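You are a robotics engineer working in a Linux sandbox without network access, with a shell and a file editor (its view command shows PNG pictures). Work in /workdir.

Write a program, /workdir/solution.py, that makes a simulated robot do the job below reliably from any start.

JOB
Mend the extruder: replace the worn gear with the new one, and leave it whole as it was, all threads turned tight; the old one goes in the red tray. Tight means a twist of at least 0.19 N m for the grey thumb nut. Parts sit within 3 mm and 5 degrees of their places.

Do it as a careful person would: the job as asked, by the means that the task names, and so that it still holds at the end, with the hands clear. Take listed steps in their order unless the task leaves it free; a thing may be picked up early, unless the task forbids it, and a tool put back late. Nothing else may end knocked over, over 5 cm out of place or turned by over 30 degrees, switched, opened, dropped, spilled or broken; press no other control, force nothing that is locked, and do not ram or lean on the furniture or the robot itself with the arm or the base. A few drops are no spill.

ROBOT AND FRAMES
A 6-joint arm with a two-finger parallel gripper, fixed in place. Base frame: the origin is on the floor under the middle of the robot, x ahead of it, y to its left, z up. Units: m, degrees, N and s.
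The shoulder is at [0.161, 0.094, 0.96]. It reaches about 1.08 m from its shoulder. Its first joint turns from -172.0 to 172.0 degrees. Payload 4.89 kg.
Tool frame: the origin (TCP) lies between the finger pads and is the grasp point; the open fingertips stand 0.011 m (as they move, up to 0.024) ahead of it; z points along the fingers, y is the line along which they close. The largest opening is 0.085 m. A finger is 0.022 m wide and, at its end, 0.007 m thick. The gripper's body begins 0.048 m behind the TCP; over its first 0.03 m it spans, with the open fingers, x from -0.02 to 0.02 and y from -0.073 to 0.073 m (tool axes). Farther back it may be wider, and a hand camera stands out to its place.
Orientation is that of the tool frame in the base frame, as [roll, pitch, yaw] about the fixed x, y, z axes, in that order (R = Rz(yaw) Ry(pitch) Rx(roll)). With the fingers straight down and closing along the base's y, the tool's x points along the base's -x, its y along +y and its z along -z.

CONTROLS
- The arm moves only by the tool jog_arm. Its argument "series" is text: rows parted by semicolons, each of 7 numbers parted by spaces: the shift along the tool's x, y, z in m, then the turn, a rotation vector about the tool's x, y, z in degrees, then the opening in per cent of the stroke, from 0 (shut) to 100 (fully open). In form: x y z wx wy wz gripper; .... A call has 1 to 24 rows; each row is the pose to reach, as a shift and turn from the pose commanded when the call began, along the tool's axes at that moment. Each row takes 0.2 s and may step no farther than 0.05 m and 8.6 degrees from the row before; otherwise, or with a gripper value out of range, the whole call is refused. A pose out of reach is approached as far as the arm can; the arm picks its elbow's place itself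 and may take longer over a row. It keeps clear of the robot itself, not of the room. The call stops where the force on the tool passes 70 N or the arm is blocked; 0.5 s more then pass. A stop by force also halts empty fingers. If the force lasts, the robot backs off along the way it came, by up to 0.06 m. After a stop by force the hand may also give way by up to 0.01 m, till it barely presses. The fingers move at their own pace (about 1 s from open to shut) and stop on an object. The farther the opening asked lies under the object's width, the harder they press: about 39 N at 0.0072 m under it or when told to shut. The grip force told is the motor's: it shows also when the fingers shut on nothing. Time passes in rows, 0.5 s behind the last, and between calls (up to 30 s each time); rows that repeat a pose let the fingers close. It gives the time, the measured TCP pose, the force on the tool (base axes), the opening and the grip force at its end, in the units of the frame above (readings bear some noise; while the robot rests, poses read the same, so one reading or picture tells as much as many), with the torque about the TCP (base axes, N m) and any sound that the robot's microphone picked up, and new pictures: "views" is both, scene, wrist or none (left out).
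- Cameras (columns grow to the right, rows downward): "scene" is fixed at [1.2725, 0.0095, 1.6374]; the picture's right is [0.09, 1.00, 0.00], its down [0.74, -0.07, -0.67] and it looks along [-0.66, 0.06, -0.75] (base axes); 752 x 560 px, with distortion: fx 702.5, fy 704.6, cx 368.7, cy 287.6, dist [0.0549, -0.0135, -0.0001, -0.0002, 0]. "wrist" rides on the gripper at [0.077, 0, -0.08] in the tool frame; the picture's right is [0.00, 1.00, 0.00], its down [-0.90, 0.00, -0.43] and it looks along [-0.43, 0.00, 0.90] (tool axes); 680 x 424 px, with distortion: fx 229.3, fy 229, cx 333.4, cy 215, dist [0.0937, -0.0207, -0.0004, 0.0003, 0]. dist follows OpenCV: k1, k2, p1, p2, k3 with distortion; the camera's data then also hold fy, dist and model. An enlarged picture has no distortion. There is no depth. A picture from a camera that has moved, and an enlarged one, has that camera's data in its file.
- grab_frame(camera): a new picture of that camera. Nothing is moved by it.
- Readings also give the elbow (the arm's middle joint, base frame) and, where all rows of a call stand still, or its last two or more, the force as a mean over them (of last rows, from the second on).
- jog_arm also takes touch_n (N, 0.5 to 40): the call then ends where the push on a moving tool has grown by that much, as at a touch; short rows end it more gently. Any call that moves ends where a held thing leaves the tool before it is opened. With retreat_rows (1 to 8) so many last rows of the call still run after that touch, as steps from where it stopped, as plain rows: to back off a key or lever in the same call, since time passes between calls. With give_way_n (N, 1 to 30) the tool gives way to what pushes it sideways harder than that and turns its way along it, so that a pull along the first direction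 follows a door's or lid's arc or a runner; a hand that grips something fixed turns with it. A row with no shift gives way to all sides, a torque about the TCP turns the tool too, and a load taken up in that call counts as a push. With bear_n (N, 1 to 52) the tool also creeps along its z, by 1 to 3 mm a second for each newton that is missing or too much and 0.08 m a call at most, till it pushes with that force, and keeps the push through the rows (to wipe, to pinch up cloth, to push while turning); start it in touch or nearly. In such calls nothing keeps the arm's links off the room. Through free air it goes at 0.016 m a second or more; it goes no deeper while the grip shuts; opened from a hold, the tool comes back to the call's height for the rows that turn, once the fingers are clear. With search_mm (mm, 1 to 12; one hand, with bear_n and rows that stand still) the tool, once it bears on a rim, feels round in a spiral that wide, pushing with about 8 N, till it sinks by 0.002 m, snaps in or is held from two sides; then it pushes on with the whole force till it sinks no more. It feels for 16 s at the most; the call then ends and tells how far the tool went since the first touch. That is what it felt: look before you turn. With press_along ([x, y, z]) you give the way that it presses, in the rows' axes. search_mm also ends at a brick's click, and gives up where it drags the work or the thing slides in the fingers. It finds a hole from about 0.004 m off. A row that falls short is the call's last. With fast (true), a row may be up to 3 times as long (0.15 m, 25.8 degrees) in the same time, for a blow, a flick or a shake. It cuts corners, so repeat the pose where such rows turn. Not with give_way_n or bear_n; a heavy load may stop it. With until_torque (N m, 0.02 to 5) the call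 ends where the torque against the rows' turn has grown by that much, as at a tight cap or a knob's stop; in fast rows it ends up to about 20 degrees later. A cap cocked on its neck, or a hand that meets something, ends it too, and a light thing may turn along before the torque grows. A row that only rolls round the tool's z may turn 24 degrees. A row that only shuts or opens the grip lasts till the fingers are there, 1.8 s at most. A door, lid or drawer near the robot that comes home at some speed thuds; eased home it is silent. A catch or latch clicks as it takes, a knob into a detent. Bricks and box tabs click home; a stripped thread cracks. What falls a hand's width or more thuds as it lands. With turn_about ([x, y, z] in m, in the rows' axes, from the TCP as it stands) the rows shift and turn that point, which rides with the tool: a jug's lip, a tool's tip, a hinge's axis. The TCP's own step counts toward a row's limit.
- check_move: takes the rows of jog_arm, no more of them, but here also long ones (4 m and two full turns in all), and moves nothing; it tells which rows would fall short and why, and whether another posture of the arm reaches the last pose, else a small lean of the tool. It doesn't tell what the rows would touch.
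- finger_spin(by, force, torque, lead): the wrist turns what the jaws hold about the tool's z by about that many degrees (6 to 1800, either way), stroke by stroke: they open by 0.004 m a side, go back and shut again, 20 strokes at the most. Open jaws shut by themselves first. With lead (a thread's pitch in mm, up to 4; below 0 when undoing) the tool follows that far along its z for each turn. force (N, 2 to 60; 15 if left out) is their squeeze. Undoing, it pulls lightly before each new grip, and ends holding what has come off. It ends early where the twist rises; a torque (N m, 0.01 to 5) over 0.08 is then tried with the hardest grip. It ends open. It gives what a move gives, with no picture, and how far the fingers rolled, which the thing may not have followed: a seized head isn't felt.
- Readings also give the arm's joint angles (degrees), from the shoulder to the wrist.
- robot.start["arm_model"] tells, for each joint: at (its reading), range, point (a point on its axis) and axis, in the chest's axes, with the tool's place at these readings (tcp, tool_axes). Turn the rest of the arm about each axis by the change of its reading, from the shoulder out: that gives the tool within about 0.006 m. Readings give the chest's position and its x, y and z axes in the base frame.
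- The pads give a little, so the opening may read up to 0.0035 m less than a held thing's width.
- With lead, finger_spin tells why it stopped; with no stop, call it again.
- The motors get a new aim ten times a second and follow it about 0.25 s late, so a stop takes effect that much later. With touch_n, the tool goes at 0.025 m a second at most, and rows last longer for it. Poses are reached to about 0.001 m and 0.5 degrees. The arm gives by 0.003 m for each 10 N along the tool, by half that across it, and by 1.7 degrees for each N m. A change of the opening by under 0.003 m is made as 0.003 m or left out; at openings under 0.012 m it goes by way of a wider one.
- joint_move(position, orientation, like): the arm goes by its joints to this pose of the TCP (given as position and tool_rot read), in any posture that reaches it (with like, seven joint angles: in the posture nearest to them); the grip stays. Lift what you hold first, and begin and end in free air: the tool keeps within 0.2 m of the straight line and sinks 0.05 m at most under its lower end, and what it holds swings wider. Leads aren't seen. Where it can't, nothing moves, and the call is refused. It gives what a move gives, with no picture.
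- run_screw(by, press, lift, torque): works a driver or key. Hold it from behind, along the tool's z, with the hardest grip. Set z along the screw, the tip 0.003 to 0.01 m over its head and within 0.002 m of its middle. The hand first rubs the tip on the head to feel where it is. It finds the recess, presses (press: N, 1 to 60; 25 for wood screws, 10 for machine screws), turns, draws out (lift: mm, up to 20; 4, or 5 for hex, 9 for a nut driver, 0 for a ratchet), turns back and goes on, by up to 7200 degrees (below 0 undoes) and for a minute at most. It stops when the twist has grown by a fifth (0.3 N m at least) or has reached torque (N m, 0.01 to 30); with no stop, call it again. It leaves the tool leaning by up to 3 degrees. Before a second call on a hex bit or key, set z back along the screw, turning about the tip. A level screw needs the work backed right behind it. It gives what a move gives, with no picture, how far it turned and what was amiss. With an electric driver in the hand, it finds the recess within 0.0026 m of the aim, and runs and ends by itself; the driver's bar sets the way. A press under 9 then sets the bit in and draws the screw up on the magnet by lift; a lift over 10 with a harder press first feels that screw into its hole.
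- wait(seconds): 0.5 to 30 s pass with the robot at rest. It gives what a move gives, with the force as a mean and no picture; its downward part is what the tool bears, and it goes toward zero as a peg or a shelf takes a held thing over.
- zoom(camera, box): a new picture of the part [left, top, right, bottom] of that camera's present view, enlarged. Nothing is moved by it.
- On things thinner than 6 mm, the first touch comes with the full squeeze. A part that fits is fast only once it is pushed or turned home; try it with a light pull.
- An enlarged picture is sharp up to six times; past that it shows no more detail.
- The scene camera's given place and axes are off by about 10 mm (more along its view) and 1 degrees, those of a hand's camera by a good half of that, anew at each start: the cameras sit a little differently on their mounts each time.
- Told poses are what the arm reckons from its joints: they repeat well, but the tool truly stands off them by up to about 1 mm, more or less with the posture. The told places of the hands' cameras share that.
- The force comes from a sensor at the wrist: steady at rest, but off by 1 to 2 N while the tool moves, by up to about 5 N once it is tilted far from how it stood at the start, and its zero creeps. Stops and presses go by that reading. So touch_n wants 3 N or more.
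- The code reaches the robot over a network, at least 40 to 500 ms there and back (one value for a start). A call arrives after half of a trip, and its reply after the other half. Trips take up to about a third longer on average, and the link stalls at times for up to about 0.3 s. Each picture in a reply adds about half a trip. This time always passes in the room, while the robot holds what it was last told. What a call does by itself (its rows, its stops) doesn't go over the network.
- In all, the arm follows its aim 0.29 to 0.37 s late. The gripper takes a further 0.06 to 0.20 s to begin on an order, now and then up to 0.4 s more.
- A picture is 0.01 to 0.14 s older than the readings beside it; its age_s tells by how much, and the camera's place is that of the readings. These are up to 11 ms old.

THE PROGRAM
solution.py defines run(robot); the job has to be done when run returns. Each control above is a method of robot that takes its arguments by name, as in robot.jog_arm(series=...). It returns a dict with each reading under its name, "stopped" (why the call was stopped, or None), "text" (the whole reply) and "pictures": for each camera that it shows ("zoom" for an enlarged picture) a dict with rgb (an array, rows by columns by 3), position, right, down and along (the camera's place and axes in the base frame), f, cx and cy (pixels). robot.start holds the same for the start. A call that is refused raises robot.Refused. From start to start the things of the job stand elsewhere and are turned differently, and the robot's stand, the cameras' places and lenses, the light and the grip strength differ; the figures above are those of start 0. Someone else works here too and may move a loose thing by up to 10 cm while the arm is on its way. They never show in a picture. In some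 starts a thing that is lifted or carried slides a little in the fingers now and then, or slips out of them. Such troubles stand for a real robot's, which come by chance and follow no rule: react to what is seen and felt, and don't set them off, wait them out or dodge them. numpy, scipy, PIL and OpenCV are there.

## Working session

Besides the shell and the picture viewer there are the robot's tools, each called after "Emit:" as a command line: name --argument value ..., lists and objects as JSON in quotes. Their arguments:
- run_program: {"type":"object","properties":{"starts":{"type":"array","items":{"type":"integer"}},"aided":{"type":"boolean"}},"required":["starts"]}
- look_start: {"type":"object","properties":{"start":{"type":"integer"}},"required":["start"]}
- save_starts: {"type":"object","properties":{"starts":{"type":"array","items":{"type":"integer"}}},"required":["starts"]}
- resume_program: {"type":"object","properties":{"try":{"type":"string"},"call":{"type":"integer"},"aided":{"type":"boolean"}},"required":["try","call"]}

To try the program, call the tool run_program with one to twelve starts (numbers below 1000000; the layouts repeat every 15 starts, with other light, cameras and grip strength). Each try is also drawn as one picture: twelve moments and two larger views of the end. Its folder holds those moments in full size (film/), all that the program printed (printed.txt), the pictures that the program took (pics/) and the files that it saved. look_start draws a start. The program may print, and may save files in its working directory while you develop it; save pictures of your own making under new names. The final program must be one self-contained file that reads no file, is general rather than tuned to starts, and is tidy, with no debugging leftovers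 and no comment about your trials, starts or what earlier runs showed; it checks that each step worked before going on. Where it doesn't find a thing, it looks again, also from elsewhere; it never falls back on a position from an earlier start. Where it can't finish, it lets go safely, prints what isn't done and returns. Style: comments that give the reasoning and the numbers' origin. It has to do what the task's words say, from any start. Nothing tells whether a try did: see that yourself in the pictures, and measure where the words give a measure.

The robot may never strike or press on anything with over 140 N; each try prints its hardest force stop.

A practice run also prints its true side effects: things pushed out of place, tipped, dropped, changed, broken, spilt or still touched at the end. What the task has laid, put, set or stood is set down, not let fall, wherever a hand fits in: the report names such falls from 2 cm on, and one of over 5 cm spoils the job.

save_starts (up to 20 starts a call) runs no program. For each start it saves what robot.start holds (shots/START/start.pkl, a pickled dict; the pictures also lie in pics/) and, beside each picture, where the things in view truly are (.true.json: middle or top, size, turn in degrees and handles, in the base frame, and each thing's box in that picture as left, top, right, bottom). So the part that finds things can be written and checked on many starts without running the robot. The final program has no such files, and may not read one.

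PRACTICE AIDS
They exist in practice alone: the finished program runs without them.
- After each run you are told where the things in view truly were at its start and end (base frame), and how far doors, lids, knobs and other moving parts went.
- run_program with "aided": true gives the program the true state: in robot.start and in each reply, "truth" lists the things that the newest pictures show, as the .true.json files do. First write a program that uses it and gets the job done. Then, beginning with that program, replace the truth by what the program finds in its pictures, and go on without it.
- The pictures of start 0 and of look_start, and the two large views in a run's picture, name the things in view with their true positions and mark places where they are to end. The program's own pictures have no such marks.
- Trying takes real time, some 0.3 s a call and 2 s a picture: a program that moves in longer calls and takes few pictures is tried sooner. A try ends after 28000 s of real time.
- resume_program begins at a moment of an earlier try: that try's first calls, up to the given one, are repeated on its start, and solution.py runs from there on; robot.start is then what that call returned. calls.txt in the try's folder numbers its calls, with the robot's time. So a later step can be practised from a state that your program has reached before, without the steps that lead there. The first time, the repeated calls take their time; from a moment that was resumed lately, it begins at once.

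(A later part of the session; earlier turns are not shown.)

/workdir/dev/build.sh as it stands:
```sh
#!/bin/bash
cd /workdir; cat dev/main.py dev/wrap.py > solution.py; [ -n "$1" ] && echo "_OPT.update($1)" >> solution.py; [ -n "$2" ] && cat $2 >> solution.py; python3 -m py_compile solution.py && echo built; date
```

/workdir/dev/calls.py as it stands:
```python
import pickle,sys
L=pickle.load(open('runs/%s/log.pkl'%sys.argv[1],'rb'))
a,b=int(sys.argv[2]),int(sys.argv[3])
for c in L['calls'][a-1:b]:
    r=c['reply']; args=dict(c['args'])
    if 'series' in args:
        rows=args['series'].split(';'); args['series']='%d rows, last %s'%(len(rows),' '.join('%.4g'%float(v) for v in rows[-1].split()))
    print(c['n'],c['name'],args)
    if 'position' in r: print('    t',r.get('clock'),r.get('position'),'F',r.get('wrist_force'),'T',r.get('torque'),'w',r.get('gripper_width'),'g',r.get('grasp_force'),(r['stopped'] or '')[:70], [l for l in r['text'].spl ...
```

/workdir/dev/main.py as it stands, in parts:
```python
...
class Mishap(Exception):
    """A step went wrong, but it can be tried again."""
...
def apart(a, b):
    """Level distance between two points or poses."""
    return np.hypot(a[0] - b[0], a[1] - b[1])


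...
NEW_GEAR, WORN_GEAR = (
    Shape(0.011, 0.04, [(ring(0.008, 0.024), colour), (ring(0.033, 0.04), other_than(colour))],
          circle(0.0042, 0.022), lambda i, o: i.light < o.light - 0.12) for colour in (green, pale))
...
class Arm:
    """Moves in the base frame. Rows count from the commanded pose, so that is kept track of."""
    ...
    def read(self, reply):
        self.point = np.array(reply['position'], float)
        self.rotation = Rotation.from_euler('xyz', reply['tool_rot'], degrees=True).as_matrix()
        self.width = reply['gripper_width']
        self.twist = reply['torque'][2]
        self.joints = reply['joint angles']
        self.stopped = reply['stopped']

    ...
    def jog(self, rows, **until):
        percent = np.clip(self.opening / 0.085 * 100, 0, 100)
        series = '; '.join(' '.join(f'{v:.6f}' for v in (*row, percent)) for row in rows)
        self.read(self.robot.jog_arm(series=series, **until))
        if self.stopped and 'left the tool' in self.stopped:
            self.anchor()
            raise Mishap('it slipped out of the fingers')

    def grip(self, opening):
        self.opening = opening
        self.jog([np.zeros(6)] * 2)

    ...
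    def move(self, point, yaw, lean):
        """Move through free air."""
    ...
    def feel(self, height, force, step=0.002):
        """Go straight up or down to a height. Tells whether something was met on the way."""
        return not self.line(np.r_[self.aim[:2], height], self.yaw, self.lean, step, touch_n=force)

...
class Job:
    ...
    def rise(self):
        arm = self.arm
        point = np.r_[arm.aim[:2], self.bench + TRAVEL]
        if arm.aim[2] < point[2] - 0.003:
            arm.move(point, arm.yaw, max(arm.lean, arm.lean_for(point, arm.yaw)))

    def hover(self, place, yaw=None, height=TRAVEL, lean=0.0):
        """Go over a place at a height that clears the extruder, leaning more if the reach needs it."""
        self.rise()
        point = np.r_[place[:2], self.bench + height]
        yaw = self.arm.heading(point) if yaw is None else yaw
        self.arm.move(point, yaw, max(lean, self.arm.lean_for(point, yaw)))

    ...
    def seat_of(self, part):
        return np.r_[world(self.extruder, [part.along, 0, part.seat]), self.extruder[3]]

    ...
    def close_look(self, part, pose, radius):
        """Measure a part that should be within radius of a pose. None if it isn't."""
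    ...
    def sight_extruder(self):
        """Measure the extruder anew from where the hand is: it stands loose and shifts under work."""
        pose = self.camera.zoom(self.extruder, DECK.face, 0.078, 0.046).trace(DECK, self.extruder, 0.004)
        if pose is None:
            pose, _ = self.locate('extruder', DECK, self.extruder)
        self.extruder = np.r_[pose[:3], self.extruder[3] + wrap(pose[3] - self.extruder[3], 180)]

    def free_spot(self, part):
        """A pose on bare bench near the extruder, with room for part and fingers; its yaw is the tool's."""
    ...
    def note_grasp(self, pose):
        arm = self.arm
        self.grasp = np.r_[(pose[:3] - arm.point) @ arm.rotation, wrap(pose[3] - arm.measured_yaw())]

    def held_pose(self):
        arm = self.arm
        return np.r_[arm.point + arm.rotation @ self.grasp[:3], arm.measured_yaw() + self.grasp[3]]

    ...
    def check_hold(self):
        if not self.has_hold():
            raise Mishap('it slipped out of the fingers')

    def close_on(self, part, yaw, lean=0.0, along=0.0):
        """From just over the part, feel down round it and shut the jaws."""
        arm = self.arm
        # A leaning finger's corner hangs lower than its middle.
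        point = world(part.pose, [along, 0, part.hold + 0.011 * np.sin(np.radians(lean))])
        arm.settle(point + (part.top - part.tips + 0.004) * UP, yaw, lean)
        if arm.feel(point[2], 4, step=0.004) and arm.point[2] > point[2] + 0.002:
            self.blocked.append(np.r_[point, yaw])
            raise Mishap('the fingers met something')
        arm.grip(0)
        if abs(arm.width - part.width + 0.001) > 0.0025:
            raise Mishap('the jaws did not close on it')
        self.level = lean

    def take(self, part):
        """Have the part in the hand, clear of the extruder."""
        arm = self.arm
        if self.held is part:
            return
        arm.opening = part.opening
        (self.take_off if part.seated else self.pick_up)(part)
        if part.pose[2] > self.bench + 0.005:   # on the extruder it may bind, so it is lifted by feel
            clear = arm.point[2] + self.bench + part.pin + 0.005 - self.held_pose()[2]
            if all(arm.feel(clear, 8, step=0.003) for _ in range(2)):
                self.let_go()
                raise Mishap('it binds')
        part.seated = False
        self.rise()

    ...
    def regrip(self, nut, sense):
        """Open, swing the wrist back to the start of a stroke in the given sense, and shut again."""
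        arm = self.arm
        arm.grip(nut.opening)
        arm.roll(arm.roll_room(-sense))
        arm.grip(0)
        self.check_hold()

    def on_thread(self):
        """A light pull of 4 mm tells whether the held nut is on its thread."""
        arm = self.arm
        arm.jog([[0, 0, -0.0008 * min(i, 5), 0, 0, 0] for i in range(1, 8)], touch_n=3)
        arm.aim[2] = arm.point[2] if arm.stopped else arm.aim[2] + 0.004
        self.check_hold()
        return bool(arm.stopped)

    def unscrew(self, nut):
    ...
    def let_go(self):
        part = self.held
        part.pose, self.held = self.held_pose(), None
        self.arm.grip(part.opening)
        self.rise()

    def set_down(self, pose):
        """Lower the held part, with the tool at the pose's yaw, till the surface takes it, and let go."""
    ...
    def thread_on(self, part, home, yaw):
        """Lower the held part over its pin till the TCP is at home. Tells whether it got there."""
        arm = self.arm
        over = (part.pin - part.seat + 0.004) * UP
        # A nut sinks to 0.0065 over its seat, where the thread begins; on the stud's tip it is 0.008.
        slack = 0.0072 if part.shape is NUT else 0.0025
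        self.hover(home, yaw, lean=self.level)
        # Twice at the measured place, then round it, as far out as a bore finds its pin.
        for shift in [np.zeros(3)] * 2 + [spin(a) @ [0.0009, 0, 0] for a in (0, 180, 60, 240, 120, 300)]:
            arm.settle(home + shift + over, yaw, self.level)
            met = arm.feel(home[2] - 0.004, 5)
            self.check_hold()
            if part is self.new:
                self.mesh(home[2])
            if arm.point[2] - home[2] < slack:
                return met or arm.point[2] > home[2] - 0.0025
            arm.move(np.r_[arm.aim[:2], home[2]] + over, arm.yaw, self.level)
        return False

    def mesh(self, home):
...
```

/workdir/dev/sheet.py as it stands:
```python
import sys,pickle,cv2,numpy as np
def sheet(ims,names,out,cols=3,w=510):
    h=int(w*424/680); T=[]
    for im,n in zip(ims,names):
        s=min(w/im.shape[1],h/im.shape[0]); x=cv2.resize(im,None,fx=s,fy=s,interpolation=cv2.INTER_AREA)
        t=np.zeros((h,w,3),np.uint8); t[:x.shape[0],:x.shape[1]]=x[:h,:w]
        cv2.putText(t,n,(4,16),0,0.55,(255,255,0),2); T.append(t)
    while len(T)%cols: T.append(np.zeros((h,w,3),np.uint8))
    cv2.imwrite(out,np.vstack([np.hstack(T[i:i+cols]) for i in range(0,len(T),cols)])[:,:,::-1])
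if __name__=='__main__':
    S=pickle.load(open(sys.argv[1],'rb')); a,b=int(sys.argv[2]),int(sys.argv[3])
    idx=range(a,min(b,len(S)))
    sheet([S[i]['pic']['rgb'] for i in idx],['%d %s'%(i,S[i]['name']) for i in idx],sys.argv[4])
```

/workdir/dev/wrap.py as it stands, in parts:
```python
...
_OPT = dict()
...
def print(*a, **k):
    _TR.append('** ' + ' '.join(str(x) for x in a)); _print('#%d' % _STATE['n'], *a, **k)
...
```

```bash
cd /workdir && python3 - <<'E'
s=open('dev/main.py').read()
def rep(a,b):
    global s
    assert s.count(a)==1,(s.count(a),a)
    s=s.replace(a,b)
rep('''        self.check_hold()
        # One picture can't tell a slide down from a slide along, so a part that moved is taken anew.
        expected = self.held_pose()
        seen = self.close_look(part, expected, 0.004)
        if seen is None or apart(seen, expected) > 0.001:
            self.set_down(self.free_spot(part))
            raise Mishap('it has slid in the fingers')
        self.note_grasp(seen)
        self.sight_extruder()
''','''        if self.has_slid():
            self.set_down(self.free_spot(part))
            raise Mishap('it has slid in the fingers')
        self.sight_extruder()
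''')
rep('''    def close_on(self, part, yaw''','''    def has_slid(self):
        """One picture can't tell a slide down from a slide along, so a part that moved has to be taken anew."""
        self.check_hold()
        expected = self.held_pose()
        seen = self.close_look(self.held, expected, 0.004)
        if seen is None or apart(seen, expected) > 0.001:
            return True
        self.note_grasp(seen)
        return False

    def close_on(self, part, yaw''')
rep('''            arm.move(np.r_[arm.aim[:2], home[2]] + over, arm.yaw, self.level)
        return False
''','''            if arm.feel(home[2] + over[2], 8, step=0.005):   # it is caught on the pin or its thread
                return True
            if self.has_slid():
                break
        return False
''')
open('dev/main.py','w').write(s)
E
cat > dev/x_pull.py <<'E'
def run(robot):
    arm = Arm(robot); arm.opening = 0
    print('start', arm.point, arm.width)
    r = arm.feel(arm.aim[2] + 0.006, 8, step=0.003)
    print(r, arm.point, arm.width, arm.stopped)
E
grep -n -A3 '> thread_on second' runs/015_start141/trace.txt | cut -c1-150;  grep -n '> screw_on second' runs/015_start141/trace.txt; dev/build.sh "" dev/x_pull.py
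```

```text
318:  > thread_on second thumb nut [0.8197 0.0540 0.9209] 0.0881  [#265 t=455]
319-   < settle [0.8197 0.0540 0.9329] 0.0881 0.0000 -> None miss=[0.3984 0.0063 -0.1011]
320-   < feel 0.9169 5 -> True p=[0.8198 0.0541 0.9272] tw=-0.01 w=0.0260 j6=-6 stopped in row 5: the force on the tool changed by
321-  < thread_on  -> True
322:  > screw_on second thumb nut  [#269 t=459]
built
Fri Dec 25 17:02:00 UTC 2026
```

Emit:
resume_program --try "015_start141" --call 269

```text
start 141: the program ran to its end; ended at 461 s after 1 calls; force stops 0; side effects: fd nut1 is still touched; picture: runs/016_start141/film.png
truly, at the start (base frame, m): new gear middle [0.764, -0.165, 0.811], turned -117.0 degrees; ball bearing middle [0.82, -0.008, 0.884], turned -90.0 degrees; blue bridge middle [0.82, 0.0, 0.891], turned -90.0 degrees; grey thumb nut middle [0.82, 0.054, 0.902], turned -90.0 degrees; grey thumb nut middle [0.82, -0.054, 0.902], turned -90.0 degrees; worn gear middle [0.82, -0.008, 0.869], turned -90.0 degrees; tray top [0.79, -0.295, 0.804], turned -90.0 degrees
truly, at the end (base frame, m): new gear middle [0.82, -0.007, 0.869], turned -104.0 degrees; ball bearing middle [0.82, -0.008, 0.884], turned -75.0 degrees; blue bridge middle [0.82, 0.0, 0.892], turned -90.0 degrees; grey thumb nut middle [0.82, 0.054, 0.908], turned 58.0 degrees; grey thumb nut middle [0.72, -0.058, 0.807], turned 55.0 degrees; worn gear middle [0.783, -0.29, 0.815], turned -97.0 degrees; tray top [0.79, -0.295, 0.804], turned -90.0 degrees; extruder middle [0.82, 0.0, 0.851], turned -90.0 degrees; grey printed cover middle [0.975, 0.06, 0.815], turned -90.0 degrees; green misprint middle [1.03, 0.145, 0.817], turned -90.0 degrees; sanding block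 middle [0.99, -0.1, 0.815], turned -75.0 degrees; extruder leaflet middle [0.78, 0.279, 0.8], turned -94.0 degrees; purple misprint middle [1.01, 0.2, 0.818], turned -90.0 degrees; hex key middle [1.07, 0.04, 0.802], turned -85.0 degrees; brass insert of the orange mount middle [1.14, 0.03, 0.824], slid to 0.0 (shut 0.0, open 0.01); orange printed mount middle [1.14, 0.03, 0.81], turned -90.0 degrees
truly, parts that move: brass insert of the orange mount slides from 0 (shut) to 10 (open) mm: 0 at the start, 0 to 0 on the way, 0 at the end
#0 start [0.8197 0.054  0.9271] 0.026
#0 True [0.8198 0.0541 0.9271] 0.026 stopped in row 3: the force on the tool changed by as much as was asked; the commanded pose now lies on the row's line, as far along as the tool got
```

```bash
cd /workdir && python3 dev/calls.py 015_start141 268 276; grep -n 'on_thread' runs/015_start141/trace.txt | head -8;  python3 dev/calls.py 015_start141 68 83 | cut -c1-170; cat runs/016_start141/calls.txt | tail -3 | cut -c1-400
```

```text
268 jog_arm {'series': '9 rows, last 0 0 0.016 0 0 0 0', 'touch_n': 5}
    t 459.0 [0.8198, 0.0541, 0.9272] F [-0.7, 0.0, 0.6] T [0.02, -0.05, -0.01] w 0.026 g 47.5 stopped in row 5: the force on the tool changed by as much as was aske []
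269 grab_frame {'camera': 'wrist'}
270 jog_arm {'series': '8 rows, last -0 -0 0 -0 -0 171.1 0', 'bear_n': 4}
    t 461.7 [0.8205, 0.054, 0.9266] F [3.4, 0.8, 3.7] T [-0.01, -0.08, 0.02] w 0.026 g 48.0  []
271 jog_arm {'series': '7 rows, last 0 0 -0.004 0 0 0 0', 'touch_n': 3}
    t 463.1 [0.8205, 0.054, 0.9266] F [-0.4, 0.1, 0.1] T [0.0, -0.1, -0.01] w 0.026 g 47.5 stopped in row 4: the force on the tool changed by as much as was aske []
272 jog_arm {'series': '2 rows, last 0 0 0 0 0 0 44.71'}
    t 464.5 [0.8194, 0.0536, 0.9268] F [-0.1, 0.2, 0.0] T [-0.02, -0.03, -0.01] w 0.0375 g 0.2  []
273 jog_arm {'series': '15 rows, last 0 0 -0 0 0 -330 44.71'}
    t 468.2 [0.8196, 0.0536, 0.927] F [-0.4, 0.3, 0.0] T [-0.03, -0.05, -0.01] w 0.0375 g 0.0  []
274 jog_arm {'series': '2 rows, last 0 0 0 0 0 0 0'}
    t 470.0 [0.8198, 0.054, 0.9273] F [0.6, 2.6, 0.4] T [-0.01, -0.07, -0.01] w 0.026 g 48.1  []
275 jog_arm {'series': '15 rows, last -0 -0 0.000918 -0 -0 330.3 0', 'until_torque': 0.15}
    t 473.8 [0.8198, 0.0538, 0.9264] F [-0.5, 0.8, 0.2] T [-0.02, -0.09, 0.02] w 0.026 g 47.6  []
276 jog_arm {'series': '2 rows, last 0 0 0 0 0 0 44.71'}
    t 475.4 [0.8199, 0.0538, 0.9264] F [-0.5, 0.2, 0.1] T [-0.03, -0.05, -0.01] w 0.0375 g 0.1  []
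85:     > on_thread   [#68 t=125]
86:     < on_thread  -> True
89:     > on_thread   [#73 t=138]
90:     < on_thread  -> True
93:     > on_thread   [#78 t=150]
94:     < on_thread  -> False
128:     > on_thread   [#118 t=234]
129:     < on_thread  -> True
68 jog_arm {'series': '15 rows, last 0 0 -0.000917 0 0 -330 0'}
    t 125.0 [0.8197, -0.0542, 0.9266] F [-0.3, -0.3, -0.4] T [0.05, 0.0, -0.02] w 0.026 g 47.6  []
69 jog_arm {'series': '7 rows, last 0 0 -0.004 0 0 0 0', 'touch_n': 3}
    t 126.6 [0.8197, -0.0542, 0.9266] F [-0.7, -0.1, -1.0] T [0.04, 0.0, 0.0] w 0.026 g 47.3 stopped in row 5: the force on the tool changed by as much as was aske []
70 jog_arm {'series': '2 rows, last 0 0 0 0 0 0 44.71'}
    t 128.2 [0.8197, -0.0542, 0.9266] F [0.1, -0.2, -0.5] T [0.05, 0.03, 0.0] w 0.0375 g 0.2  []
71 jog_arm {'series': '15 rows, last -0 -0 0 -0 -0 330.2 44.71'}
    t 131.9 [0.8198, -0.0542, 0.9269] F [-0.2, 0.1, -0.4] T [0.0, -0.03, 0.0] w 0.0375 g 0.1  []
72 jog_arm {'series': '2 rows, last 0 0 0 0 0 0 0'}
    t 133.7 [0.8198, -0.0543, 0.9271] F [-0.4, -0.5, -0.2] T [-0.05, -0.06, -0.01] w 0.026 g 47.4  []
73 jog_arm {'series': '15 rows, last 0 0 -0.000917 0 0 -330.1 0'}
    t 137.5 [0.82, -0.0541, 0.9279] F [-0.3, -0.1, -0.3] T [0.0, -0.02, -0.04] w 0.026 g 47.8  []
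74 jog_arm {'series': '7 rows, last 0 0 -0.004 0 0 0 0', 'touch_n': 3}
    t 139.0 [0.82, -0.0541, 0.9279] F [-0.7, 0.3, -1.1] T [-0.05, 0.01, -0.01] w 0.026 g 47.8 stopped in row 5: the force on the tool changed by as much as was aske []
75 jog_arm {'series': '2 rows, last 0 0 0 0 0 0 44.71'}
    t 140.4 [0.82, -0.0541, 0.9279] F [-0.3, 0.1, -0.3] T [-0.03, -0.03, 0.0] w 0.0375 g 0.2  []
76 jog_arm {'series': '15 rows, last -0 -0 0 -0 -0 330.1 44.71'}
    t 144.2 [0.82, -0.0539, 0.9281] F [0.1, 0.1, -0.2] T [-0.03, 0.02, -0.01] w 0.0375 g 0.1  []
77 jog_arm {'series': '2 rows, last 0 0 0 0 0 0 0'}
    t 146.0 [0.82, -0.0542, 0.9283] F [0.1, -1.4, -0.2] T [-0.04, 0.02, -0.02] w 0.026 g 48.2  []
78 jog_arm {'series': '15 rows, last 0 0 -0.000917 0 0 -330.1 0'}
    t 149.8 [0.8201, -0.0539, 0.9284] F [0.0, 0.2, -0.4] T [-0.04, 0.0, 0.0] w 0.026 g 47.5  []
79 jog_arm {'series': '7 rows, last 0 0 -0.004 0 0 0 0', 'touch_n': 3}
    t 151.9 [0.8201, -0.0539, 0.9329] F [-0.3, 0.4, -0.4] T [-0.07, -0.05, -0.02] w 0.026 g 48.0  []
80 jog_arm {'series': '1 rows, last 0 -0 -0.001282 -0 -0 0 0', 'touch_n': 8}
    t 152.9 [0.8198, -0.0537, 0.9336] F [-0.1, 0.0, -1.0] T [-0.02, -0.01, -0.03] w 0.026 g 48.0  []
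81 jog_arm {'series': '1 rows, last -0 0 -0.02576 0 0 0 0'}
    t 153.9 [0.8202, -0.0539, 0.9601] F [0.1, 0.1, -0.6] T [-0.03, 0.0, 0.0] w 0.026 g 48.0  []
82 jog_arm {'series': '23 rows, last -0.08522 0.05196 0 0 -0 156 0'}
    t 159.3 [0.7195, -0.0579, 0.9597] F [0.5, 0.3, -0.2] T [-0.04, 0.05, -0.02] w 0.026 g 47.5  []
83 jog_arm {'series': '3 rows, last 0 0 0.1038 0 0 0 0'}
    t 160.7 [0.7201, -0.0582, 0.8564] F [-0.1, 0.1, 0.0] T [-0.02, -0.01, 0.0] w 0.026 g 48.1  []
268 459.0 s jog_arm
269 459.1 s grab_frame
270 460.6 s jog_arm
```

```bash
cd /workdir && python3 - <<'E'
s=open('dev/main.py').read()
def rep(a,b):
    global s
    assert s.count(a)==1,(s.count(a),a)
    s=s.replace(a,b)
rep('''    def has_slid(self):''','''    def binds(self, rise, force=8, step=0.003):
        """Lift the held part by feel and tell whether it is held back. One stop may be just a push easing."""
        height = self.arm.aim[2] + rise
        caught = all(self.arm.feel(height, force, step) for _ in range(2))
        self.check_hold()
        return caught

    def has_slid(self):''')
rep('''        arm = self.arm
        if self.held is part:
            return
        arm.opening = part.opening
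''','''        if self.held is part:
            return
        self.arm.opening = part.opening
''')
rep('''        if part.pose[2] > self.bench + 0.005:   # on the extruder it may bind, so it is lifted by feel
            clear = arm.point[2] + self.bench + part.pin + 0.005 - self.held_pose()[2]
            if all(arm.feel(clear, 8, step=0.003) for _ in range(2)):
                self.let_go()
                raise Mishap('it binds')
''','''        if part.pose[2] > self.bench + 0.005 and self.binds(self.bench + part.pin + 0.008 - self.held_pose()[2]):
            self.let_go()
            raise Mishap('it binds')
''')
rep('''        """A light pull of 4 mm tells whether the held nut is on its thread."""
        arm = self.arm
        arm.jog([[0, 0, -0.0008 * min(i, 5), 0, 0, 0] for i in range(1, 8)], touch_n=3)
        arm.aim[2] = arm.point[2] if arm.stopped else arm.aim[2] + 0.004
        self.check_hold()
        return bool(arm.stopped)
''','''        """A light, slow pull tells whether the held nut is on its thread."""
        return self.binds(0.007, force=3, step=0.001)
''')
rep('''            if arm.feel(home[2] + over[2], 8, step=0.005):   # it is caught on the pin or its thread
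                return True
''','''            if self.binds(home[2] + over[2] - arm.aim[2]):   # then it is on the pin after all
                return True
''')
open('dev/main.py','w').write(s)
E
cat > dev/x_drop.py <<'E'
import random
_D = dict(left={}, rng=None)
def _truth(job, part, what):
    for cam in ('wrist', 'scene'):
        t = job.robot.grab_frame(camera=cam)['truth']
        key = part.name.split()[-1] if part.shape is not NEW_GEAR and part.shape is not WORN_GEAR else part.name
        f = [(x['centre'], x.get('tilt'), x['yaw']) for x in t if key in x['name']]
        if f: print(what, part.name, cam, f); return
    print(what, part.name, 'unseen')
_take = Job.take
def _take2(self, part):
    fresh = self.held is not part
    _take(self, part)
    if _D['rng'] is None: _D['rng'] = random.Random(int(self.camera.error[0] * 1e9))
    rng = _D['rng']; step = self.steps[0][0].__name__; key = (step, part.name)
    if fresh and _D['left'].setdefault(key, 1) > 0 and rng.random() < _OPT.get('pdrop', 0.5):
        _D['left'][key] -= 1
        goal = self.seat_of(part) if step == 'fit' else self.tray if step == 'discard' else _D['spot']
        f = float(np.clip(rng.uniform(-0.2, 1.2), 0, 1))
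        here = self.arm.aim.copy(); p = here[:2] + f * (goal[:2] - here[:2])
        self.hover(p, self.arm.yaw, lean=self.level)
        self.robot.jog_arm(series='0 0 0 0 0 0 %.1f' % ((part.width + 0.006) / 0.085 * 100))
        self.arm.grip(0)
        print('DROP', step, part.name, 'f=%.2f' % f, p.round(3))
        _truth(self, part, '  fell')
        self.check_hold()
Job.take = _take2
_fs = Job.free_spot
def _fs2(self, part):
    _D['spot'] = _fs(self, part); return _D['spot']
Job.free_spot = _fs2
E
dev/build.sh "pdrop=0.5" dev/x_drop.py
```

```text
built
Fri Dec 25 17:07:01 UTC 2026
```

Emit:
run_program --starts '[150,151,152,153,154,155,157,159]' --aided true

```text
start 150: the program ran to its end; ended at 252 s after 134 calls; force stops 0; side effects: none; picture: runs/017_start150/film.png
truly, at the start (base frame, m): new gear middle [0.785, -0.1, 0.811], turned -34.0 degrees; blue bridge middle [0.82, 0.05, 0.891], turned -90.0 degrees; grey thumb nut middle [0.82, 0.104, 0.902], turned -90.0 degrees; grey thumb nut middle [0.82, -0.004, 0.902], turned -90.0 degrees; worn gear middle [0.82, 0.042, 0.869], turned -90.0 degrees; tray top [0.79, -0.245, 0.804], turned -90.0 degrees; red tray middle [0.79, -0.245, 0.81], turned -90.0 degrees
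truly, at the end (base frame, m): new gear middle [0.785, -0.1, 0.811], turned -34.0 degrees; blue bridge middle [0.82, 0.05, 0.891], turned -90.0 degrees; grey thumb nut middle [0.82, 0.104, 0.902], turned -90.0 degrees; grey thumb nut middle [0.687, -0.029, 0.813], turned -27.0 degrees; worn gear middle [0.82, 0.042, 0.869], turned -90.0 degrees; tray top [0.79, -0.245, 0.804], turned -90.0 degrees; extruder middle [0.82, 0.05, 0.851], turned -90.0 degrees; grey printed cover middle [0.975, 0.11, 0.815], turned -90.0 degrees; extruder leaflet middle [0.781, 0.343, 0.8], turned -91.0 degrees; green misprint middle [1.03, 0.195, 0.817], turned -90.0 degrees; purple misprint middle [1.01, 0.25, 0.818], turned -90.0 degrees; sanding block middle [0.99, -0.05, 0.815], turned -75.0 degrees; hex key middle [1.07, 0.09, 0.802], turned -85.0 degrees; brass insert of the orange mount middle [1.14, 0.08, 0.824], slid to 0.0 (shut 0.0, open 0.01)
truly, parts that move: brass insert of the orange mount slides from 0 (shut) to 10 (open) mm: 0 at the start, 0 to 0 on the way, 0 at the end; brass insert of the blue mount slides from 0 (shut) to 10 (open) mm: 0 at the start, 0 to 0 on the way, 0 at the end; kitchen scale tare button slides from 0 (shut) to 2 (open) mm: -0 at the start, -0 to -0 on the way, -0 at the end
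#86 DROP park first thumb nut f=1.00 [ 0.72  -0.008]
#87   fell first thumb nut wrist [([0.82, 0.104, 0.902], 0, -90.0), ([0.687, -0.029, 0.813], 90, -27.0)]
#87 first thumb nut: it slipped out of the fingers
#131 Stopped: the first thumb nut is nowhere to be seen.
#134 Not done: park the first thumb nut, park the second thumb nut, park the bridge, park the ball bearing, discard the worn gear, fit the new gear, fit the ball bearing, fit the bridge, fit the second thumb nut, fit the first thumb nut.
#134 END t=252 calls=134

start 151: the program ran to its end; ended at 722 s after 396 calls; force stops 0; side effects: fd gear worn was dropped, not set down; picture: runs/017_start151/film.png
truly, at the start (base frame, m): new gear middle [0.994, -0.258, 0.811], turned 173.0 degrees; blue bridge middle [0.92, -0.05, 0.891], turned -90.0 degrees; grey thumb nut middle [0.92, 0.004, 0.902], turned -90.0 degrees; grey thumb nut middle [0.92, -0.104, 0.902], turned -90.0 degrees; worn gear middle [0.92, -0.058, 0.869], turned -90.0 degrees; tray top [0.89, -0.345, 0.804], turned -90.0 degrees
truly, at the end (base frame, m): 
truly, parts that move: brass insert of the orange mount slides from 0 (shut) to 10 (open) mm: 0 at the start, 0 to 0 on the way, 0 at the end; brass insert of the blue mount slides from 0 (shut) to 10 (open) mm: 0 at the start, 0 to 0 on the way, 0 at the end; kitchen scale tare button slides from 0 (shut) to 2 (open) mm: -0 at the start, -0 to -0 on the way, -0 at the end
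#138 DROP park second thumb nut f=0.62 [ 0.858 -0.028]
#139   fell second thumb nut wrist [([0.857, 0.036, 0.807], 180, 150.0), ([0.821, -0.108, 0.807], 0, 52.0)]
#139 second thumb nut: it slipped out of the fingers
#195 DROP park ball bearing f=0.26 [ 0.894 -0.089]
#197   fell ball bearing unseen
#197 ball bearing: it slipped out of the fingers
#239 DROP discard worn gear f=0.96 [ 0.889 -0.335]
#241   fell worn gear unseen
#241 worn gear: it slipped out of the fingers
#282 DROP fit new gear f=0.97 [ 0.922 -0.064]
#284   fell new gear unseen
#284 new gear: it slipped out of the fingers
#393 Stopped: the new gear is nowhere to be seen.
#396 Not done: fit the new gear, fit the ball bearing, fit the bridge, fit the second thumb nut, fit the first thumb nut.
#396 END t=722 calls=396

start 152: the program ran to its end; ended at 1337 s after 765 calls; force stops 0; side effects: none; picture: runs/017_start152/film.png
truly, at the start (base frame, m): new gear middle [0.766, -0.126, 0.811], turned -56.0 degrees; blue bridge middle [0.77, 0.05, 0.891], turned -90.0 degrees; grey thumb nut middle [0.77, 0.104, 0.902], turned -90.0 degrees; grey thumb nut middle [0.77, -0.004, 0.902], turned -90.0 degrees; worn gear middle [0.77, 0.042, 0.869], turned -90.0 degrees; tray top [0.74, -0.245, 0.804], turned -90.0 degrees; extruder leaflet middle [0.742, 0.31, 0.8], turned -93.0 degrees
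truly, at the end (base frame, m): new gear middle [0.787, 0.042, 0.869], turned -23.0 degrees; ball bearing middle [0.787, 0.042, 0.884], turned 72.0 degrees; blue bridge middle [0.785, 0.05, 0.891], turned -75.0 degrees; grey thumb nut middle [0.771, 0.101, 0.902], turned -109.0 degrees; grey thumb nut middle [0.812, -0.02, 0.817], turned 50.0 degrees; worn gear middle [0.738, -0.246, 0.815], turned -95.0 degrees; tray top [0.74, -0.245, 0.804], turned -90.0 degrees; extruder middle [0.785, 0.049, 0.851], turned -74.0 degrees; red tray middle [0.74, -0.245, 0.81], turned -90.0 degrees; sanding block middle [0.94, -0.05, 0.815], turned -75.0 degrees; grey printed cover middle [0.925, 0.11, 0.815], turned -90.0 degrees; hex key middle [1.02, 0.09, 0.802], turned -85.0 degrees; extruder leaflet middle [0.742, 0.31, 0.8], turned -93.0 degrees; green misprint middle [0.98, 0.195, 0.817], turned -90.0 degrees
truly, parts that move: brass insert of the orange mount slides from 0 (shut) to 10 (open) mm: 0 at the start, 0 to 0 on the way, 0 at the end; brass insert of the blue mount slides from 0 (shut) to 10 (open) mm: 0 at the start, 0 to 0 on the way, 0 at the end; kitchen scale tare button slides from 0 (shut) to 2 (open) mm: -0 at the start, -0 to -0 on the way, -0 at the end
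#175 DROP park ball bearing f=0.45 [ 0.725 -0.01 ]
#176   fell ball bearing wrist [([0.678, -0.032, 0.803], 0, 3.0)]
#176 ball bearing: it slipped out of the fingers
#191 ball bearing: the fingers met something
#209 ball bearing: the fingers met something
#227 ball bearing: the fingers met something
#245 ball bearing: the fingers met something
#299 new gear: it is not where it was
#350 DROP fit ball bearing f=0.01 [ 0.67  -0.091]
#351   fell ball bearing wrist [([0.669, -0.091, 0.803], 0, 48.0)]
#351 ball bearing: it slipped out of the fingers
#421 DROP fit second thumb nut f=1.00 [0.77  0.104]
#422   fell second thumb nut wrist [([0.77, 0.104, 0.908], 0, 67.0), ([0.669, -0.006, 0.807], 0, 56.0)]
#422 second thumb nut: it slipped out of the fingers
#483 second thumb nut: it has slid in the fingers
#568 DROP fit first thumb nut f=1.00 [ 0.8   -0.003]
#569   fell first thumb nut wrist [([0.771, 0.101, 0.902], 0, -109.0), ([0.812, -0.02, 0.817], 0, 50.0)]
#569 first thumb nut: it slipped out of the fingers
#595 first thumb nut: the hand met something
#612 first thumb nut: the hand met something
#634 first thumb nut: the hand met something
#651 first thumb nut: the hand met something
#673 first thumb nut: the hand met something
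#695 first thumb nut: the hand met something
#717 first thumb nut: the hand met something
#739 first thumb nut: the hand met something
#761 first thumb nut: the hand met something
#761 Stopped: the first thumb nut keeps going wrong.
#765 Not done: fit the first thumb nut.
#765 END t=1337 calls=765

start 153: the program ran to its end; ended at 683 s after 372 calls; force stops 0; side effects: fd gear worn was dropped, not set down; picture: runs/017_start153/film.png
truly, at the start (base frame, m): new gear middle [0.78, -0.29, 0.811], turned 104.0 degrees; blue bridge middle [0.82, -0.1, 0.891], turned -90.0 degrees; grey thumb nut middle [0.82, -0.046, 0.902], turned -90.0 degrees; grey thumb nut middle [0.82, -0.154, 0.902], turned -90.0 degrees; worn gear middle [0.82, -0.108, 0.869], turned -90.0 degrees; tray top [0.79, -0.395, 0.804], turned -90.0 degrees; red tray middle [0.79, -0.395, 0.81], turned -90.0 degrees
truly, at the end (base frame, m): new gear middle [0.78, -0.29, 0.811], turned 104.0 degrees; ball bearing middle [0.67, -0.123, 0.803], turned -102.0 degrees; blue bridge middle [0.67, -0.26, 0.804], turned -50.0 degrees; grey thumb nut middle [0.721, -0.224, 0.807], turned 56.0 degrees; grey thumb nut middle [0.72, -0.158, 0.807], turned 89.0 degrees; worn gear middle [0.794, -0.369, 0.823], turned -48.0 degrees; tray top [0.79, -0.395, 0.804], turned -90.0 degrees; red tray middle [0.79, -0.395, 0.81], turned -90.0 degrees; extruder middle [0.788, -0.112, 0.851], turned -51.0 degrees; sanding block middle [0.99, -0.2, 0.815], turned -75.0 degrees; kitchen scale tare button middle [1.014, -0.435, 0.819], slid to -0.0 (shut 0.0, open 0.002)
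truly, parts that move: brass insert of the orange mount slides from 0 (shut) to 10 (open) mm: 0 at the start, 0 to 0 on the way, 0 at the end; brass insert of the blue mount slides from 0 (shut) to 10 (open) mm: 0 at the start, 0 to 0 on the way, 0 at the end; kitchen scale tare button slides from 0 (shut) to 2 (open) mm: -0 at the start, -0 to -0 on the way, -0 at the end
#84 DROP park first thumb nut f=0.00 [ 0.82  -0.154]
#85   fell first thumb nut wrist [([0.82, -0.046, 0.902], 0, -90.0), ([0.82, -0.154, 0.908], 0, -155.0)]
#85 first thumb nut: it slipped out of the fingers
#242 DROP discard worn gear f=0.87 [ 0.794 -0.354]
#243   fell worn gear wrist [([0.794, -0.369, 0.823], 18, -48.0)]
#243 worn gear: it slipped out of the fingers
#256 worn gear: it is not where it was
#270 worn gear: it is not where it was
#284 worn gear: it is not where it was
#298 worn gear: it is not where it was
#312 worn gear: it is not where it was
#326 worn gear: it is not where it was
#340 worn gear: it is not where it was
#354 worn gear: it is not where it was
#368 worn gear: it is not where it was
#368 Stopped: the worn gear keeps going wrong.
#372 Not done: discard the worn gear, fit the new gear, fit the ball bearing, fit the bridge, fit the second thumb nut, fit the first thumb nut.
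#372 END t=682 calls=372

start 154: the program ran to its end; ended at 251 s after 130 calls; force stops 0; side effects: none; picture: runs/017_start154/film.png
truly, at the start (base frame, m): new gear middle [0.904, 0.149, 0.811], turned 43.0 degrees; blue bridge middle [0.87, 0.0, 0.891], turned -90.0 degrees; grey thumb nut middle [0.87, 0.054, 0.902], turned -90.0 degrees; grey thumb nut middle [0.87, -0.054, 0.902], turned -90.0 degrees; worn gear middle [0.87, -0.008, 0.869], turned -90.0 degrees; tray top [0.803, -0.161, 0.804], turned -85.0 degrees; extruder middle [0.87, 0.0, 0.851], turned -90.0 degrees; extruder leaflet middle [0.871, 0.308, 0.8], turned -93.0 degrees
truly, at the end (base frame, m): new gear middle [0.904, 0.149, 0.811], turned 43.0 degrees; blue bridge middle [0.87, 0.0, 0.891], turned -90.0 degrees; grey thumb nut middle [0.87, 0.054, 0.902], turned -90.0 degrees; grey thumb nut middle [0.804, -0.046, 0.813], turned 167.0 degrees; worn gear middle [0.87, -0.008, 0.869], turned -90.0 degrees; tray top [0.803, -0.161, 0.804], turned -85.0 degrees; extruder middle [0.87, 0.0, 0.851], turned -90.0 degrees; grey printed cover middle [1.025, 0.06, 0.815], turned -90.0 degrees; red tray middle [0.803, -0.161, 0.81], turned -85.0 degrees; extruder leaflet middle [0.871, 0.308, 0.8], turned -93.0 degrees; purple misprint middle [1.06, 0.2, 0.818], turned -90.0 degrees; green misprint middle [1.08, 0.145, 0.817], turned -90.0 degrees; sanding block middle [1.04, -0.1, 0.815], turned -75.0 degrees; hex key middle [1.12, 0.04, 0.802], turned -85.0 degrees
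truly, parts that move: brass insert of the orange mount slides from 0 (shut) to 10 (open) mm: 0 at the start, 0 to 0 on the way, 0 at the end; kitchen scale tare button slides from 0 (shut) to 2 (open) mm: -0 at the start, -0 to -0 on the way, -0 at the end
#86 DROP park first thumb nut f=0.76 [ 0.794 -0.057]
#87   fell first thumb nut wrist [([0.87, 0.054, 0.902], 0, -90.0), ([0.804, -0.046, 0.813], 90, 167.0)]
#87 first thumb nut: it slipped out of the fingers
#127 Stopped: the first thumb nut is nowhere to be seen.
#130 Not done: park the first thumb nut, park the second thumb nut, park the bridge, park the ball bearing, discard the worn gear, fit the new gear, fit the ball bearing, fit the bridge, fit the second thumb nut, fit the first thumb nut.
#130 END t=251 calls=130

start 155: the program ran to its end; ended at 664 s after 381 calls; force stops 0; side effects: fd gear worn was dropped, not set down; picture: runs/017_start155/film.png
truly, at the start (base frame, m): new gear middle [0.841, -0.196, 0.811], turned -35.0 degrees; blue bridge middle [0.82, -0.05, 0.891], turned -90.0 degrees; grey thumb nut middle [0.82, 0.004, 0.902], turned -90.0 degrees; grey thumb nut middle [0.82, -0.104, 0.902], turned -90.0 degrees; worn gear middle [0.82, -0.058, 0.869], turned -90.0 degrees; tray top [0.79, -0.345, 0.804], turned -90.0 degrees
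truly, at the end (base frame, m): new gear middle [0.82, -0.058, 0.869], turned -76.0 degrees; ball bearing middle [0.802, -0.091, 0.865], turned -108.0 degrees; blue bridge middle [0.701, 0.018, 0.804], turned -90.0 degrees; grey thumb nut middle [0.72, -0.174, 0.807], turned -146.0 degrees; grey thumb nut middle [0.719, -0.108, 0.807], turned 50.0 degrees; worn gear middle [0.782, -0.347, 0.815], turned -89.0 degrees; tray top [0.79, -0.345, 0.804], turned -90.0 degrees; extruder middle [0.82, -0.05, 0.851], turned -90.0 degrees; grey printed cover middle [0.975, 0.01, 0.815], turned -90.0 degrees; extruder leaflet middle [0.804, 0.26, 0.8], turned -96.0 degrees; purple misprint middle [1.01, 0.15, 0.818], turned -90.0 degrees; green misprint middle [1.03, 0.095, 0.817], turned -90.0 degrees; sanding block middle [0.99, -0.15, 0.815], turned -75.0 degrees; hex key middle [1.07, -0.01, 0.802], turned -85.0 degrees; brass insert of the orange mount middle [1.14, -0.02, 0.824], slid to 0.0 (shut 0.0, open 0.01)
truly, parts that move: brass insert of the orange mount slides from 0 (shut) to 10 (open) mm: 0 at the start, 0 to 0 on the way, 0 at the end; brass insert of the blue mount slides from 0 (shut) to 10 (open) mm: 0 at the start, 0 to 0 on the way, 0 at the end; kitchen scale tare button slides from 0 (shut) to 2 (open) mm: -0 at the start, -0 to -0 on the way, -0 at the end
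#142 DROP park second thumb nut f=1.00 [ 0.72  -0.048]
#143   fell second thumb nut wrist [([0.719, -0.048, 0.807], 0, -151.0), ([0.719, -0.108, 0.807], 0, 50.0)]
#143 second thumb nut: it slipped out of the fingers
#201 DROP park ball bearing f=0.59 [ 0.761 -0.165]
#202   fell ball bearing wrist [([0.761, -0.173, 0.803], 0, -91.0)]
#202 ball bearing: it slipped out of the fingers
#243 DROP discard worn gear f=1.00 [ 0.783 -0.35 ]
#244   fell worn gear wrist [([0.785, -0.347, 0.815], 0, -90.0)]
#244 worn gear: it slipped out of the fingers
#306 DROP fit ball bearing f=0.81 [ 0.801 -0.092]
#307   fell ball bearing wrist [([0.803, -0.091, 0.866], 38, -109.0)]
#307 ball bearing: it slipped out of the fingers
#319 ball bearing: the hand met something
#332 ball bearing: the hand met something
#344 ball bearing: it is not where it was
#378 Stopped: the ball bearing is nowhere to be seen.
#381 Not done: fit the ball bearing, fit the bridge, fit the second thumb nut, fit the first thumb nut.
#381 END t=664 calls=381

start 157: the program ran to its end; ended at 813 s after 447 calls; force stops 0; side effects: none; picture: runs/017_start157/film.png
truly, at the start (base frame, m): new gear middle [0.95, -0.254, 0.811], turned 155.0 degrees; blue bridge middle [0.87, 0.05, 0.891], turned -90.0 degrees; grey thumb nut middle [0.87, 0.104, 0.902], turned -90.0 degrees; grey thumb nut middle [0.87, -0.004, 0.902], turned -90.0 degrees; worn gear middle [0.87, 0.042, 0.869], turned -90.0 degrees; tray top [0.819, -0.14, 0.804], turned -99.0 degrees
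truly, at the end (base frame, m): new gear middle [0.873, 0.042, 0.869], turned 180.0 degrees; ball bearing middle [0.873, 0.042, 0.884], turned -93.0 degrees; blue bridge middle [0.801, 0.046, 0.804], turned 84.0 degrees; grey thumb nut middle [0.757, -0.044, 0.807], turned 55.0 degrees; grey thumb nut middle [0.765, 0.018, 0.807], turned 95.0 degrees; worn gear middle [0.819, -0.14, 0.815], turned -85.0 degrees; tray top [0.819, -0.14, 0.804], turned -99.0 degrees; extruder middle [0.872, 0.05, 0.851], turned -89.0 degrees; red tray middle [0.819, -0.14, 0.81], turned -99.0 degrees; grey printed cover middle [1.025, 0.11, 0.815], turned -90.0 degrees
truly, parts that move: kitchen scale tare button slides from 0 (shut) to 2 (open) mm: -0 at the start, -0 to -0 on the way, -0 at the end; brass insert of the blue mount slides from 0 (shut) to 10 (open) mm: 0 at the start, 0 to 0 on the way, 0 at the end; brass insert of the orange mount slides from 0 (shut) to 10 (open) mm: 0 at the start, 0 to 0 on the way, 0 at the end
#86 DROP park first thumb nut f=0.90 [ 0.779 -0.008]
#87   fell first thumb nut wrist [([0.87, 0.104, 0.902], 0, -90.0), ([0.762, -0.042, 0.807], 180, 92.0)]
#87 first thumb nut: it slipped out of the fingers
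#263 DROP fit ball bearing f=0.44 [ 0.791 -0.039]
#264   fell ball bearing wrist [([0.791, -0.038, 0.803], 0, -84.0)]
#264 ball bearing: it slipped out of the fingers
#304 DROP fit bridge f=0.80 [0.846 0.071]
#305   fell bridge wrist [([0.801, 0.046, 0.804], 0, 84.0)]
#305 bridge: it slipped out of the fingers
#315 bridge: the hand met something
#330 bridge: the place is out of reach
#346 bridge: the place is out of reach
#362 bridge: the place is out of reach
#378 bridge: the place is out of reach
#394 bridge: the place is out of reach
#410 bridge: the place is out of reach
#426 bridge: the place is out of reach
#442 bridge: the place is out of reach
#442 Stopped: the bridge keeps going wrong.
#447 Not done: fit the bridge, fit the second thumb nut, fit the first thumb nut.
#447 END t=813 calls=447

start 159: the program ran to its end; ended at 237 s after 138 calls; force stops 0; side effects: fd nut2 on the floor; picture: runs/017_start159/film.png
truly, at the start (base frame, m): new gear middle [0.819, -0.116, 0.811], turned -86.0 degrees; blue bridge middle [0.92, 0.05, 0.891], turned -90.0 degrees; grey thumb nut middle [0.92, 0.104, 0.902], turned -90.0 degrees; grey thumb nut middle [0.92, -0.004, 0.902], turned -90.0 degrees; worn gear middle [0.92, 0.042, 0.869], turned -90.0 degrees; tray top [0.978, -0.181, 0.804], turned 180.0 degrees
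truly, at the end (base frame, m): new gear middle [0.819, -0.116, 0.811], turned -86.0 degrees; blue bridge middle [0.92, 0.05, 0.891], turned -90.0 degrees; grey thumb nut middle [0.92, 0.104, 0.902], turned -90.0 degrees; worn gear middle [0.92, 0.042, 0.869], turned -90.0 degrees; tray top [0.978, -0.181, 0.804], turned 180.0 degrees; extruder middle [0.92, 0.05, 0.851], turned -90.0 degrees; extruder leaflet middle [0.899, 0.35, 0.8], turned -94.0 degrees; grey printed cover middle [1.075, 0.11, 0.815], turned -90.0 degrees; sanding block middle [1.09, -0.05, 0.815], turned -75.0 degrees; purple misprint middle [1.11, 0.25, 0.818], turned -90.0 degrees; red tray middle [0.978, -0.181, 0.81], turned 180.0 degrees; green misprint middle [1.13, 0.195, 0.817], turned -90.0 degrees
truly, parts that move: brass insert of the orange mount slides from 0 (shut) to 10 (open) mm: 0 at the start, 0 to 0 on the way, 0 at the end; kitchen scale tare button slides from 0 (shut) to 2 (open) mm: -0 at the start, -0 to -0 on the way, -0 at the end; brass insert of the blue mount slides from 0 (shut) to 10 (open) mm: 0 at the start, 0 to 0 on the way, 0 at the end
#90 DROP park first thumb nut f=0.45 [ 0.875 -0.006]
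#91   fell first thumb nut wrist [([0.92, 0.104, 0.902], 0, -90.0), ([0.199, -0.004, 0.007], 0, -129.0)]
#91 first thumb nut: it slipped out of the fingers
#135 Stopped: the first thumb nut is nowhere to be seen.
#138 Not done: park the first thumb nut, park the second thumb nut, park the bridge, park the ball bearing, discard the worn gear, fit the new gear, fit the ball bearing, fit the bridge, fit the second thumb nut, fit the first thumb nut.
#138 END t=237 calls=138
```

```bash
cd /workdir && for r in 017_start151 017_start157 017_start150 017_start154; do echo $r; grep -A60 'DROP' runs/$r/trace.txt | grep -e 'pic#' | grep -e trace -e '0.0800' | sed 's/.*\(search\|trace\) /\1 /' | cut -c1-160 | awk '{print $1,$NF, $(NF-1)}' | uniq -f1 | head -14 | tr '\n' ';'; echo; done; grep -A75 'DROP discard' runs/017_start155/trace.txt | grep -v '< search' | cut -c1-150
```

```text
017_start151
search pic#144 0.0000],1.0000);search pic#144 0.0000],0.9186);search pic#144 0.0000],0.7733);search pic#144 0.0000],0.5872);search pic#144 0.0000],0.3686);search pic#144 0.0000],0.2054);search pic#144 0.0000],0.1015);search pic#144 0.0000],0.0580);search pic#144 0.0000],0.0459);search pic#144 0.0000],0.0570);trace pic#150 -0.05);trace pic#153 -0.0);trace pic#157 0.01);search pic#201 0.0000],0.3098);
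017_start157
search pic#92 0.0000],1.0000);search pic#92 0.0000],0.8721);search pic#92 0.0000],0.7200);search pic#92 0.0000],0.4179);search pic#92 0.0000],0.2479);search pic#92 0.0000],0.1100);search pic#92 0.0000],0.0437);search pic#92 0.0000],0.0311);search pic#92 0.0000],0.0273);trace pic#98 0.0);trace pic#101 0.02);trace pic#105 0.02);search pic#268 0.0000],1.0000);search pic#268 0.0000],0.9953);
017_start150
search pic#92 0.0000],0.0661);search pic#92 0.0000],0.0651);search pic#92 0.0000],0.0619);search pic#92 0.0000],0.0571);search pic#92 0.0000],0.0538);search pic#92 0.0000],0.0490);search pic#92 0.0000],0.0437);search pic#92 0.0000],0.0434);search pic#92 0.0000],0.0377);search pic#92 0.0000],0.0358);search pic#96 0.0000],0.0580);search pic#96 0.0000],0.0638);search pic#96 0.0000],0.0693);search pic#96 0.0000],0.0815);
017_start154
search pic#92 0.0000],0.0201);search pic#92 0.0000],0.0222);search pic#92 0.0000],0.0188);search pic#92 0.0000],0.0166);search pic#92 0.0000],0.0167);search pic#92 0.0000],0.0155);search pic#92 0.0000],0.0146);search pic#92 0.0000],0.0233);search pic#92 0.0000],0.0325);search pic#92 0.0000],0.0439);search pic#96 0.0000],0.0575);search pic#96 0.0000],0.0619);search pic#96 0.0000],0.0722);search pic#96 0.0000],0.0775);
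** DROP discard worn gear f=1.00 [ 0.783 -0.35 ]
**   fell worn gear wrist [([0.785, -0.347, 0.815], 0, -90.0)]
** worn gear: it slipped out of the fingers
 > clear_hand   [#244 t=448]
 > hunt worn gear  [#246 t=452]
  > triangulate worn gear [0.7835 -0.3497 0.9609]  [#246 t=452]
  < triangulate  -> [0.7846 -0.3480 0.8024 0.0000]
 < hunt  -> None pose=[0.7846 -0.3480 0.8009 0.0000] seated=False
 > discard worn gear  [#250 t=459]
  > locate red tray TRAY [0.7835 -0.3497 0.8009 0.0295]  [#250 t=459]
   < trace TRAY [0.7873 -0.3459 0.8009 0.0000] 0.0092 -> [0.7836 -0.3500 0.8009 -0.0719] q=(46, 9.9, 0.0) pic#252
  < locate  -> ([0.7836 -0.3500 0.8009 -0.0719],view)
  > take worn gear  [#252 t=462]
   > pick_up worn gear  [#252 t=462]
    > locate worn gear WORN_GEAR [0.7846 -0.3480 0.8009 0.0000] ()  [#252 t=462]
     < trace WORN_GEAR [0.7859 -0.3480 0.8009 0.0000] 0.0050 -> [0.7857 -0.3479 0.8009 -0.0000] q=(48, 24.0, -0.06) pic#254
    < locate  -> ([0.7857 -0.3479 0.8009 -0.0000],view)
    < best_grip worn gear [0.7857 -0.3479 0.8009 -0.0000] view -> (-55.6217,0)
    > close_look worn gear [0.7857 -0.3479 0.8009 -0.0000] 0.0080  [#256 t=471]
     < trace WORN_GEAR [0.7857 -0.3479 0.8009 -0.0000] 0.0040 -> [0.7867 -0.3500 0.8009 -0.0000] q=(48, 24.0, 0.23) pic#257
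    < close_look  -> [0.7867 -0.3500 0.8009 -0.0000]
    > close_on worn gear -55.6217 0.0000 0  [#257 t=471]
     < settle [0.7867 -0.3500 0.8511] -55.6217 0.0000 -> None miss=[-0.0045 -0.1704 0.0008]
     < feel 0.8381 4 -> False p=[0.7865 -0.3502 0.8379] tw=0.01 w=0.0329 j6=20 
    > close_look worn gear [0.7867 -0.3500 0.8009 -0.0000] 0.0040  [#262 t=478]
     < trace WORN_GEAR [0.7867 -0.3500 0.8009 -0.0000] 0.0040 -> [0.7869 -0.3506 0.8009 -0.0000] q=(48, 24.0, 0.26) pic#263
    < close_look  -> [0.7869 -0.3506 0.8009 -0.0000]
  < best_grip worn gear [0.7836 -0.3500 0.8049 -0.0719] -> (-55.8203,0)
  > set_down [0.7836 -0.3500 0.8049 -55.8203]  [#264 t=480]
   < feel 0.8508 3 -> False p=[0.7829 -0.3499 0.8511] tw=0.01 w=0.0216 j6=20 
   < feel 0.8178 3 -> True p=[0.7830 -0.3500 0.8387] tw=0.01 w=0.0216 j6=20 stopped in row 9: the force on the tool changed by
   > let_go   [#268 t=487]
  > locate red tray TRAY [0.7836 -0.3500 0.8009 -0.0719]  [#270 t=490]
   < trace TRAY [0.7874 -0.3462 0.8009 0.0000] 0.0092 -> [0.7835 -0.3503 0.8009 -0.0125] q=(46, 9.9, 0.0) pic#272
  < locate  -> ([0.7835 -0.3503 0.8009 -0.0125],view)
> carry_out fit new gear  [#272 t=492]
 > fit new gear  [#272 t=492]
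  > take new gear  [#272 t=492]
   > pick_up new gear  [#272 t=492]
    > locate new gear NEW_GEAR [0.8602 -0.2080 0.8009 0.0000] ()  [#272 t=492]
     < trace NEW_GEAR [0.8402 -0.1968 0.8009 0.0000] 0.0050 -> [0.8412 -0.1965 0.8009 -0.0000] q=(48, 24.0, -0.1) pic#274
    < locate  -> ([0.8412 -0.1965 0.8009 -0.0000],view)
    < best_grip new gear [0.8412 -0.1965 0.8009 -0.0000] view -> (45.8707,0)
    > close_look new gear [0.8412 -0.1965 0.8009 -0.0000] 0.0080  [#276 t=502]
     < trace NEW_GEAR [0.8412 -0.1965 0.8009 -0.0000] 0.0040 -> [0.8415 -0.1965 0.8009 -0.0000] q=(48, 24.0, 0.09) pic#277
    < close_look  -> [0.8415 -0.1965 0.8009 -0.0000]
    > close_on new gear 45.8707 0.0000 0  [#277 t=502]
     < settle [0.8415 -0.1965 0.8511] 45.8707 0.0000 -> None miss=[-0.4358 0.2345 0.1008]
     < feel 0.8381 4 -> False p=[0.8410 -0.1962 0.8382] tw=0.02 w=0.0343 j6=-70 
    > close_look new gear [0.8415 -0.1965 0.8009 -0.0000] 0.0040  [#280 t=507]
     < trace NEW_GEAR [0.8415 -0.1965 0.8009 -0.0000] 0.0040 -> [0.8408 -0.1961 0.8009 0.0000] q=(48, 24.0, 0.08) pic#281
```

```bash
cd /workdir && python3 dev/ov.py 017_start151 150 153 017_start157 98 101 44 017_start150 92 017_start154 92 017_start153 255 017_start155 318
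```

```text
Traceback (most recent call last):
  File "/workdir/dev/ov.py", line 19, in <module>
    v,es=view(run,int(a),log); im=v.picture['rgb'].copy()
         ~~~~^^^^^^^^^^^^^^^^
  File "/workdir/dev/ov.py", line 14, in view
    return (View(load(run,n),e[0]['eye'],e[0]['axes']) if e else View(load(run,n))),e
                                                                      ~~~~^^^^^^^
  File "/workdir/dev/ov.py", line 10, in load
    f=fs[calls.index(n)]
         ~~~~~~~~~~~^^^
ValueError: 255 is not in list
```

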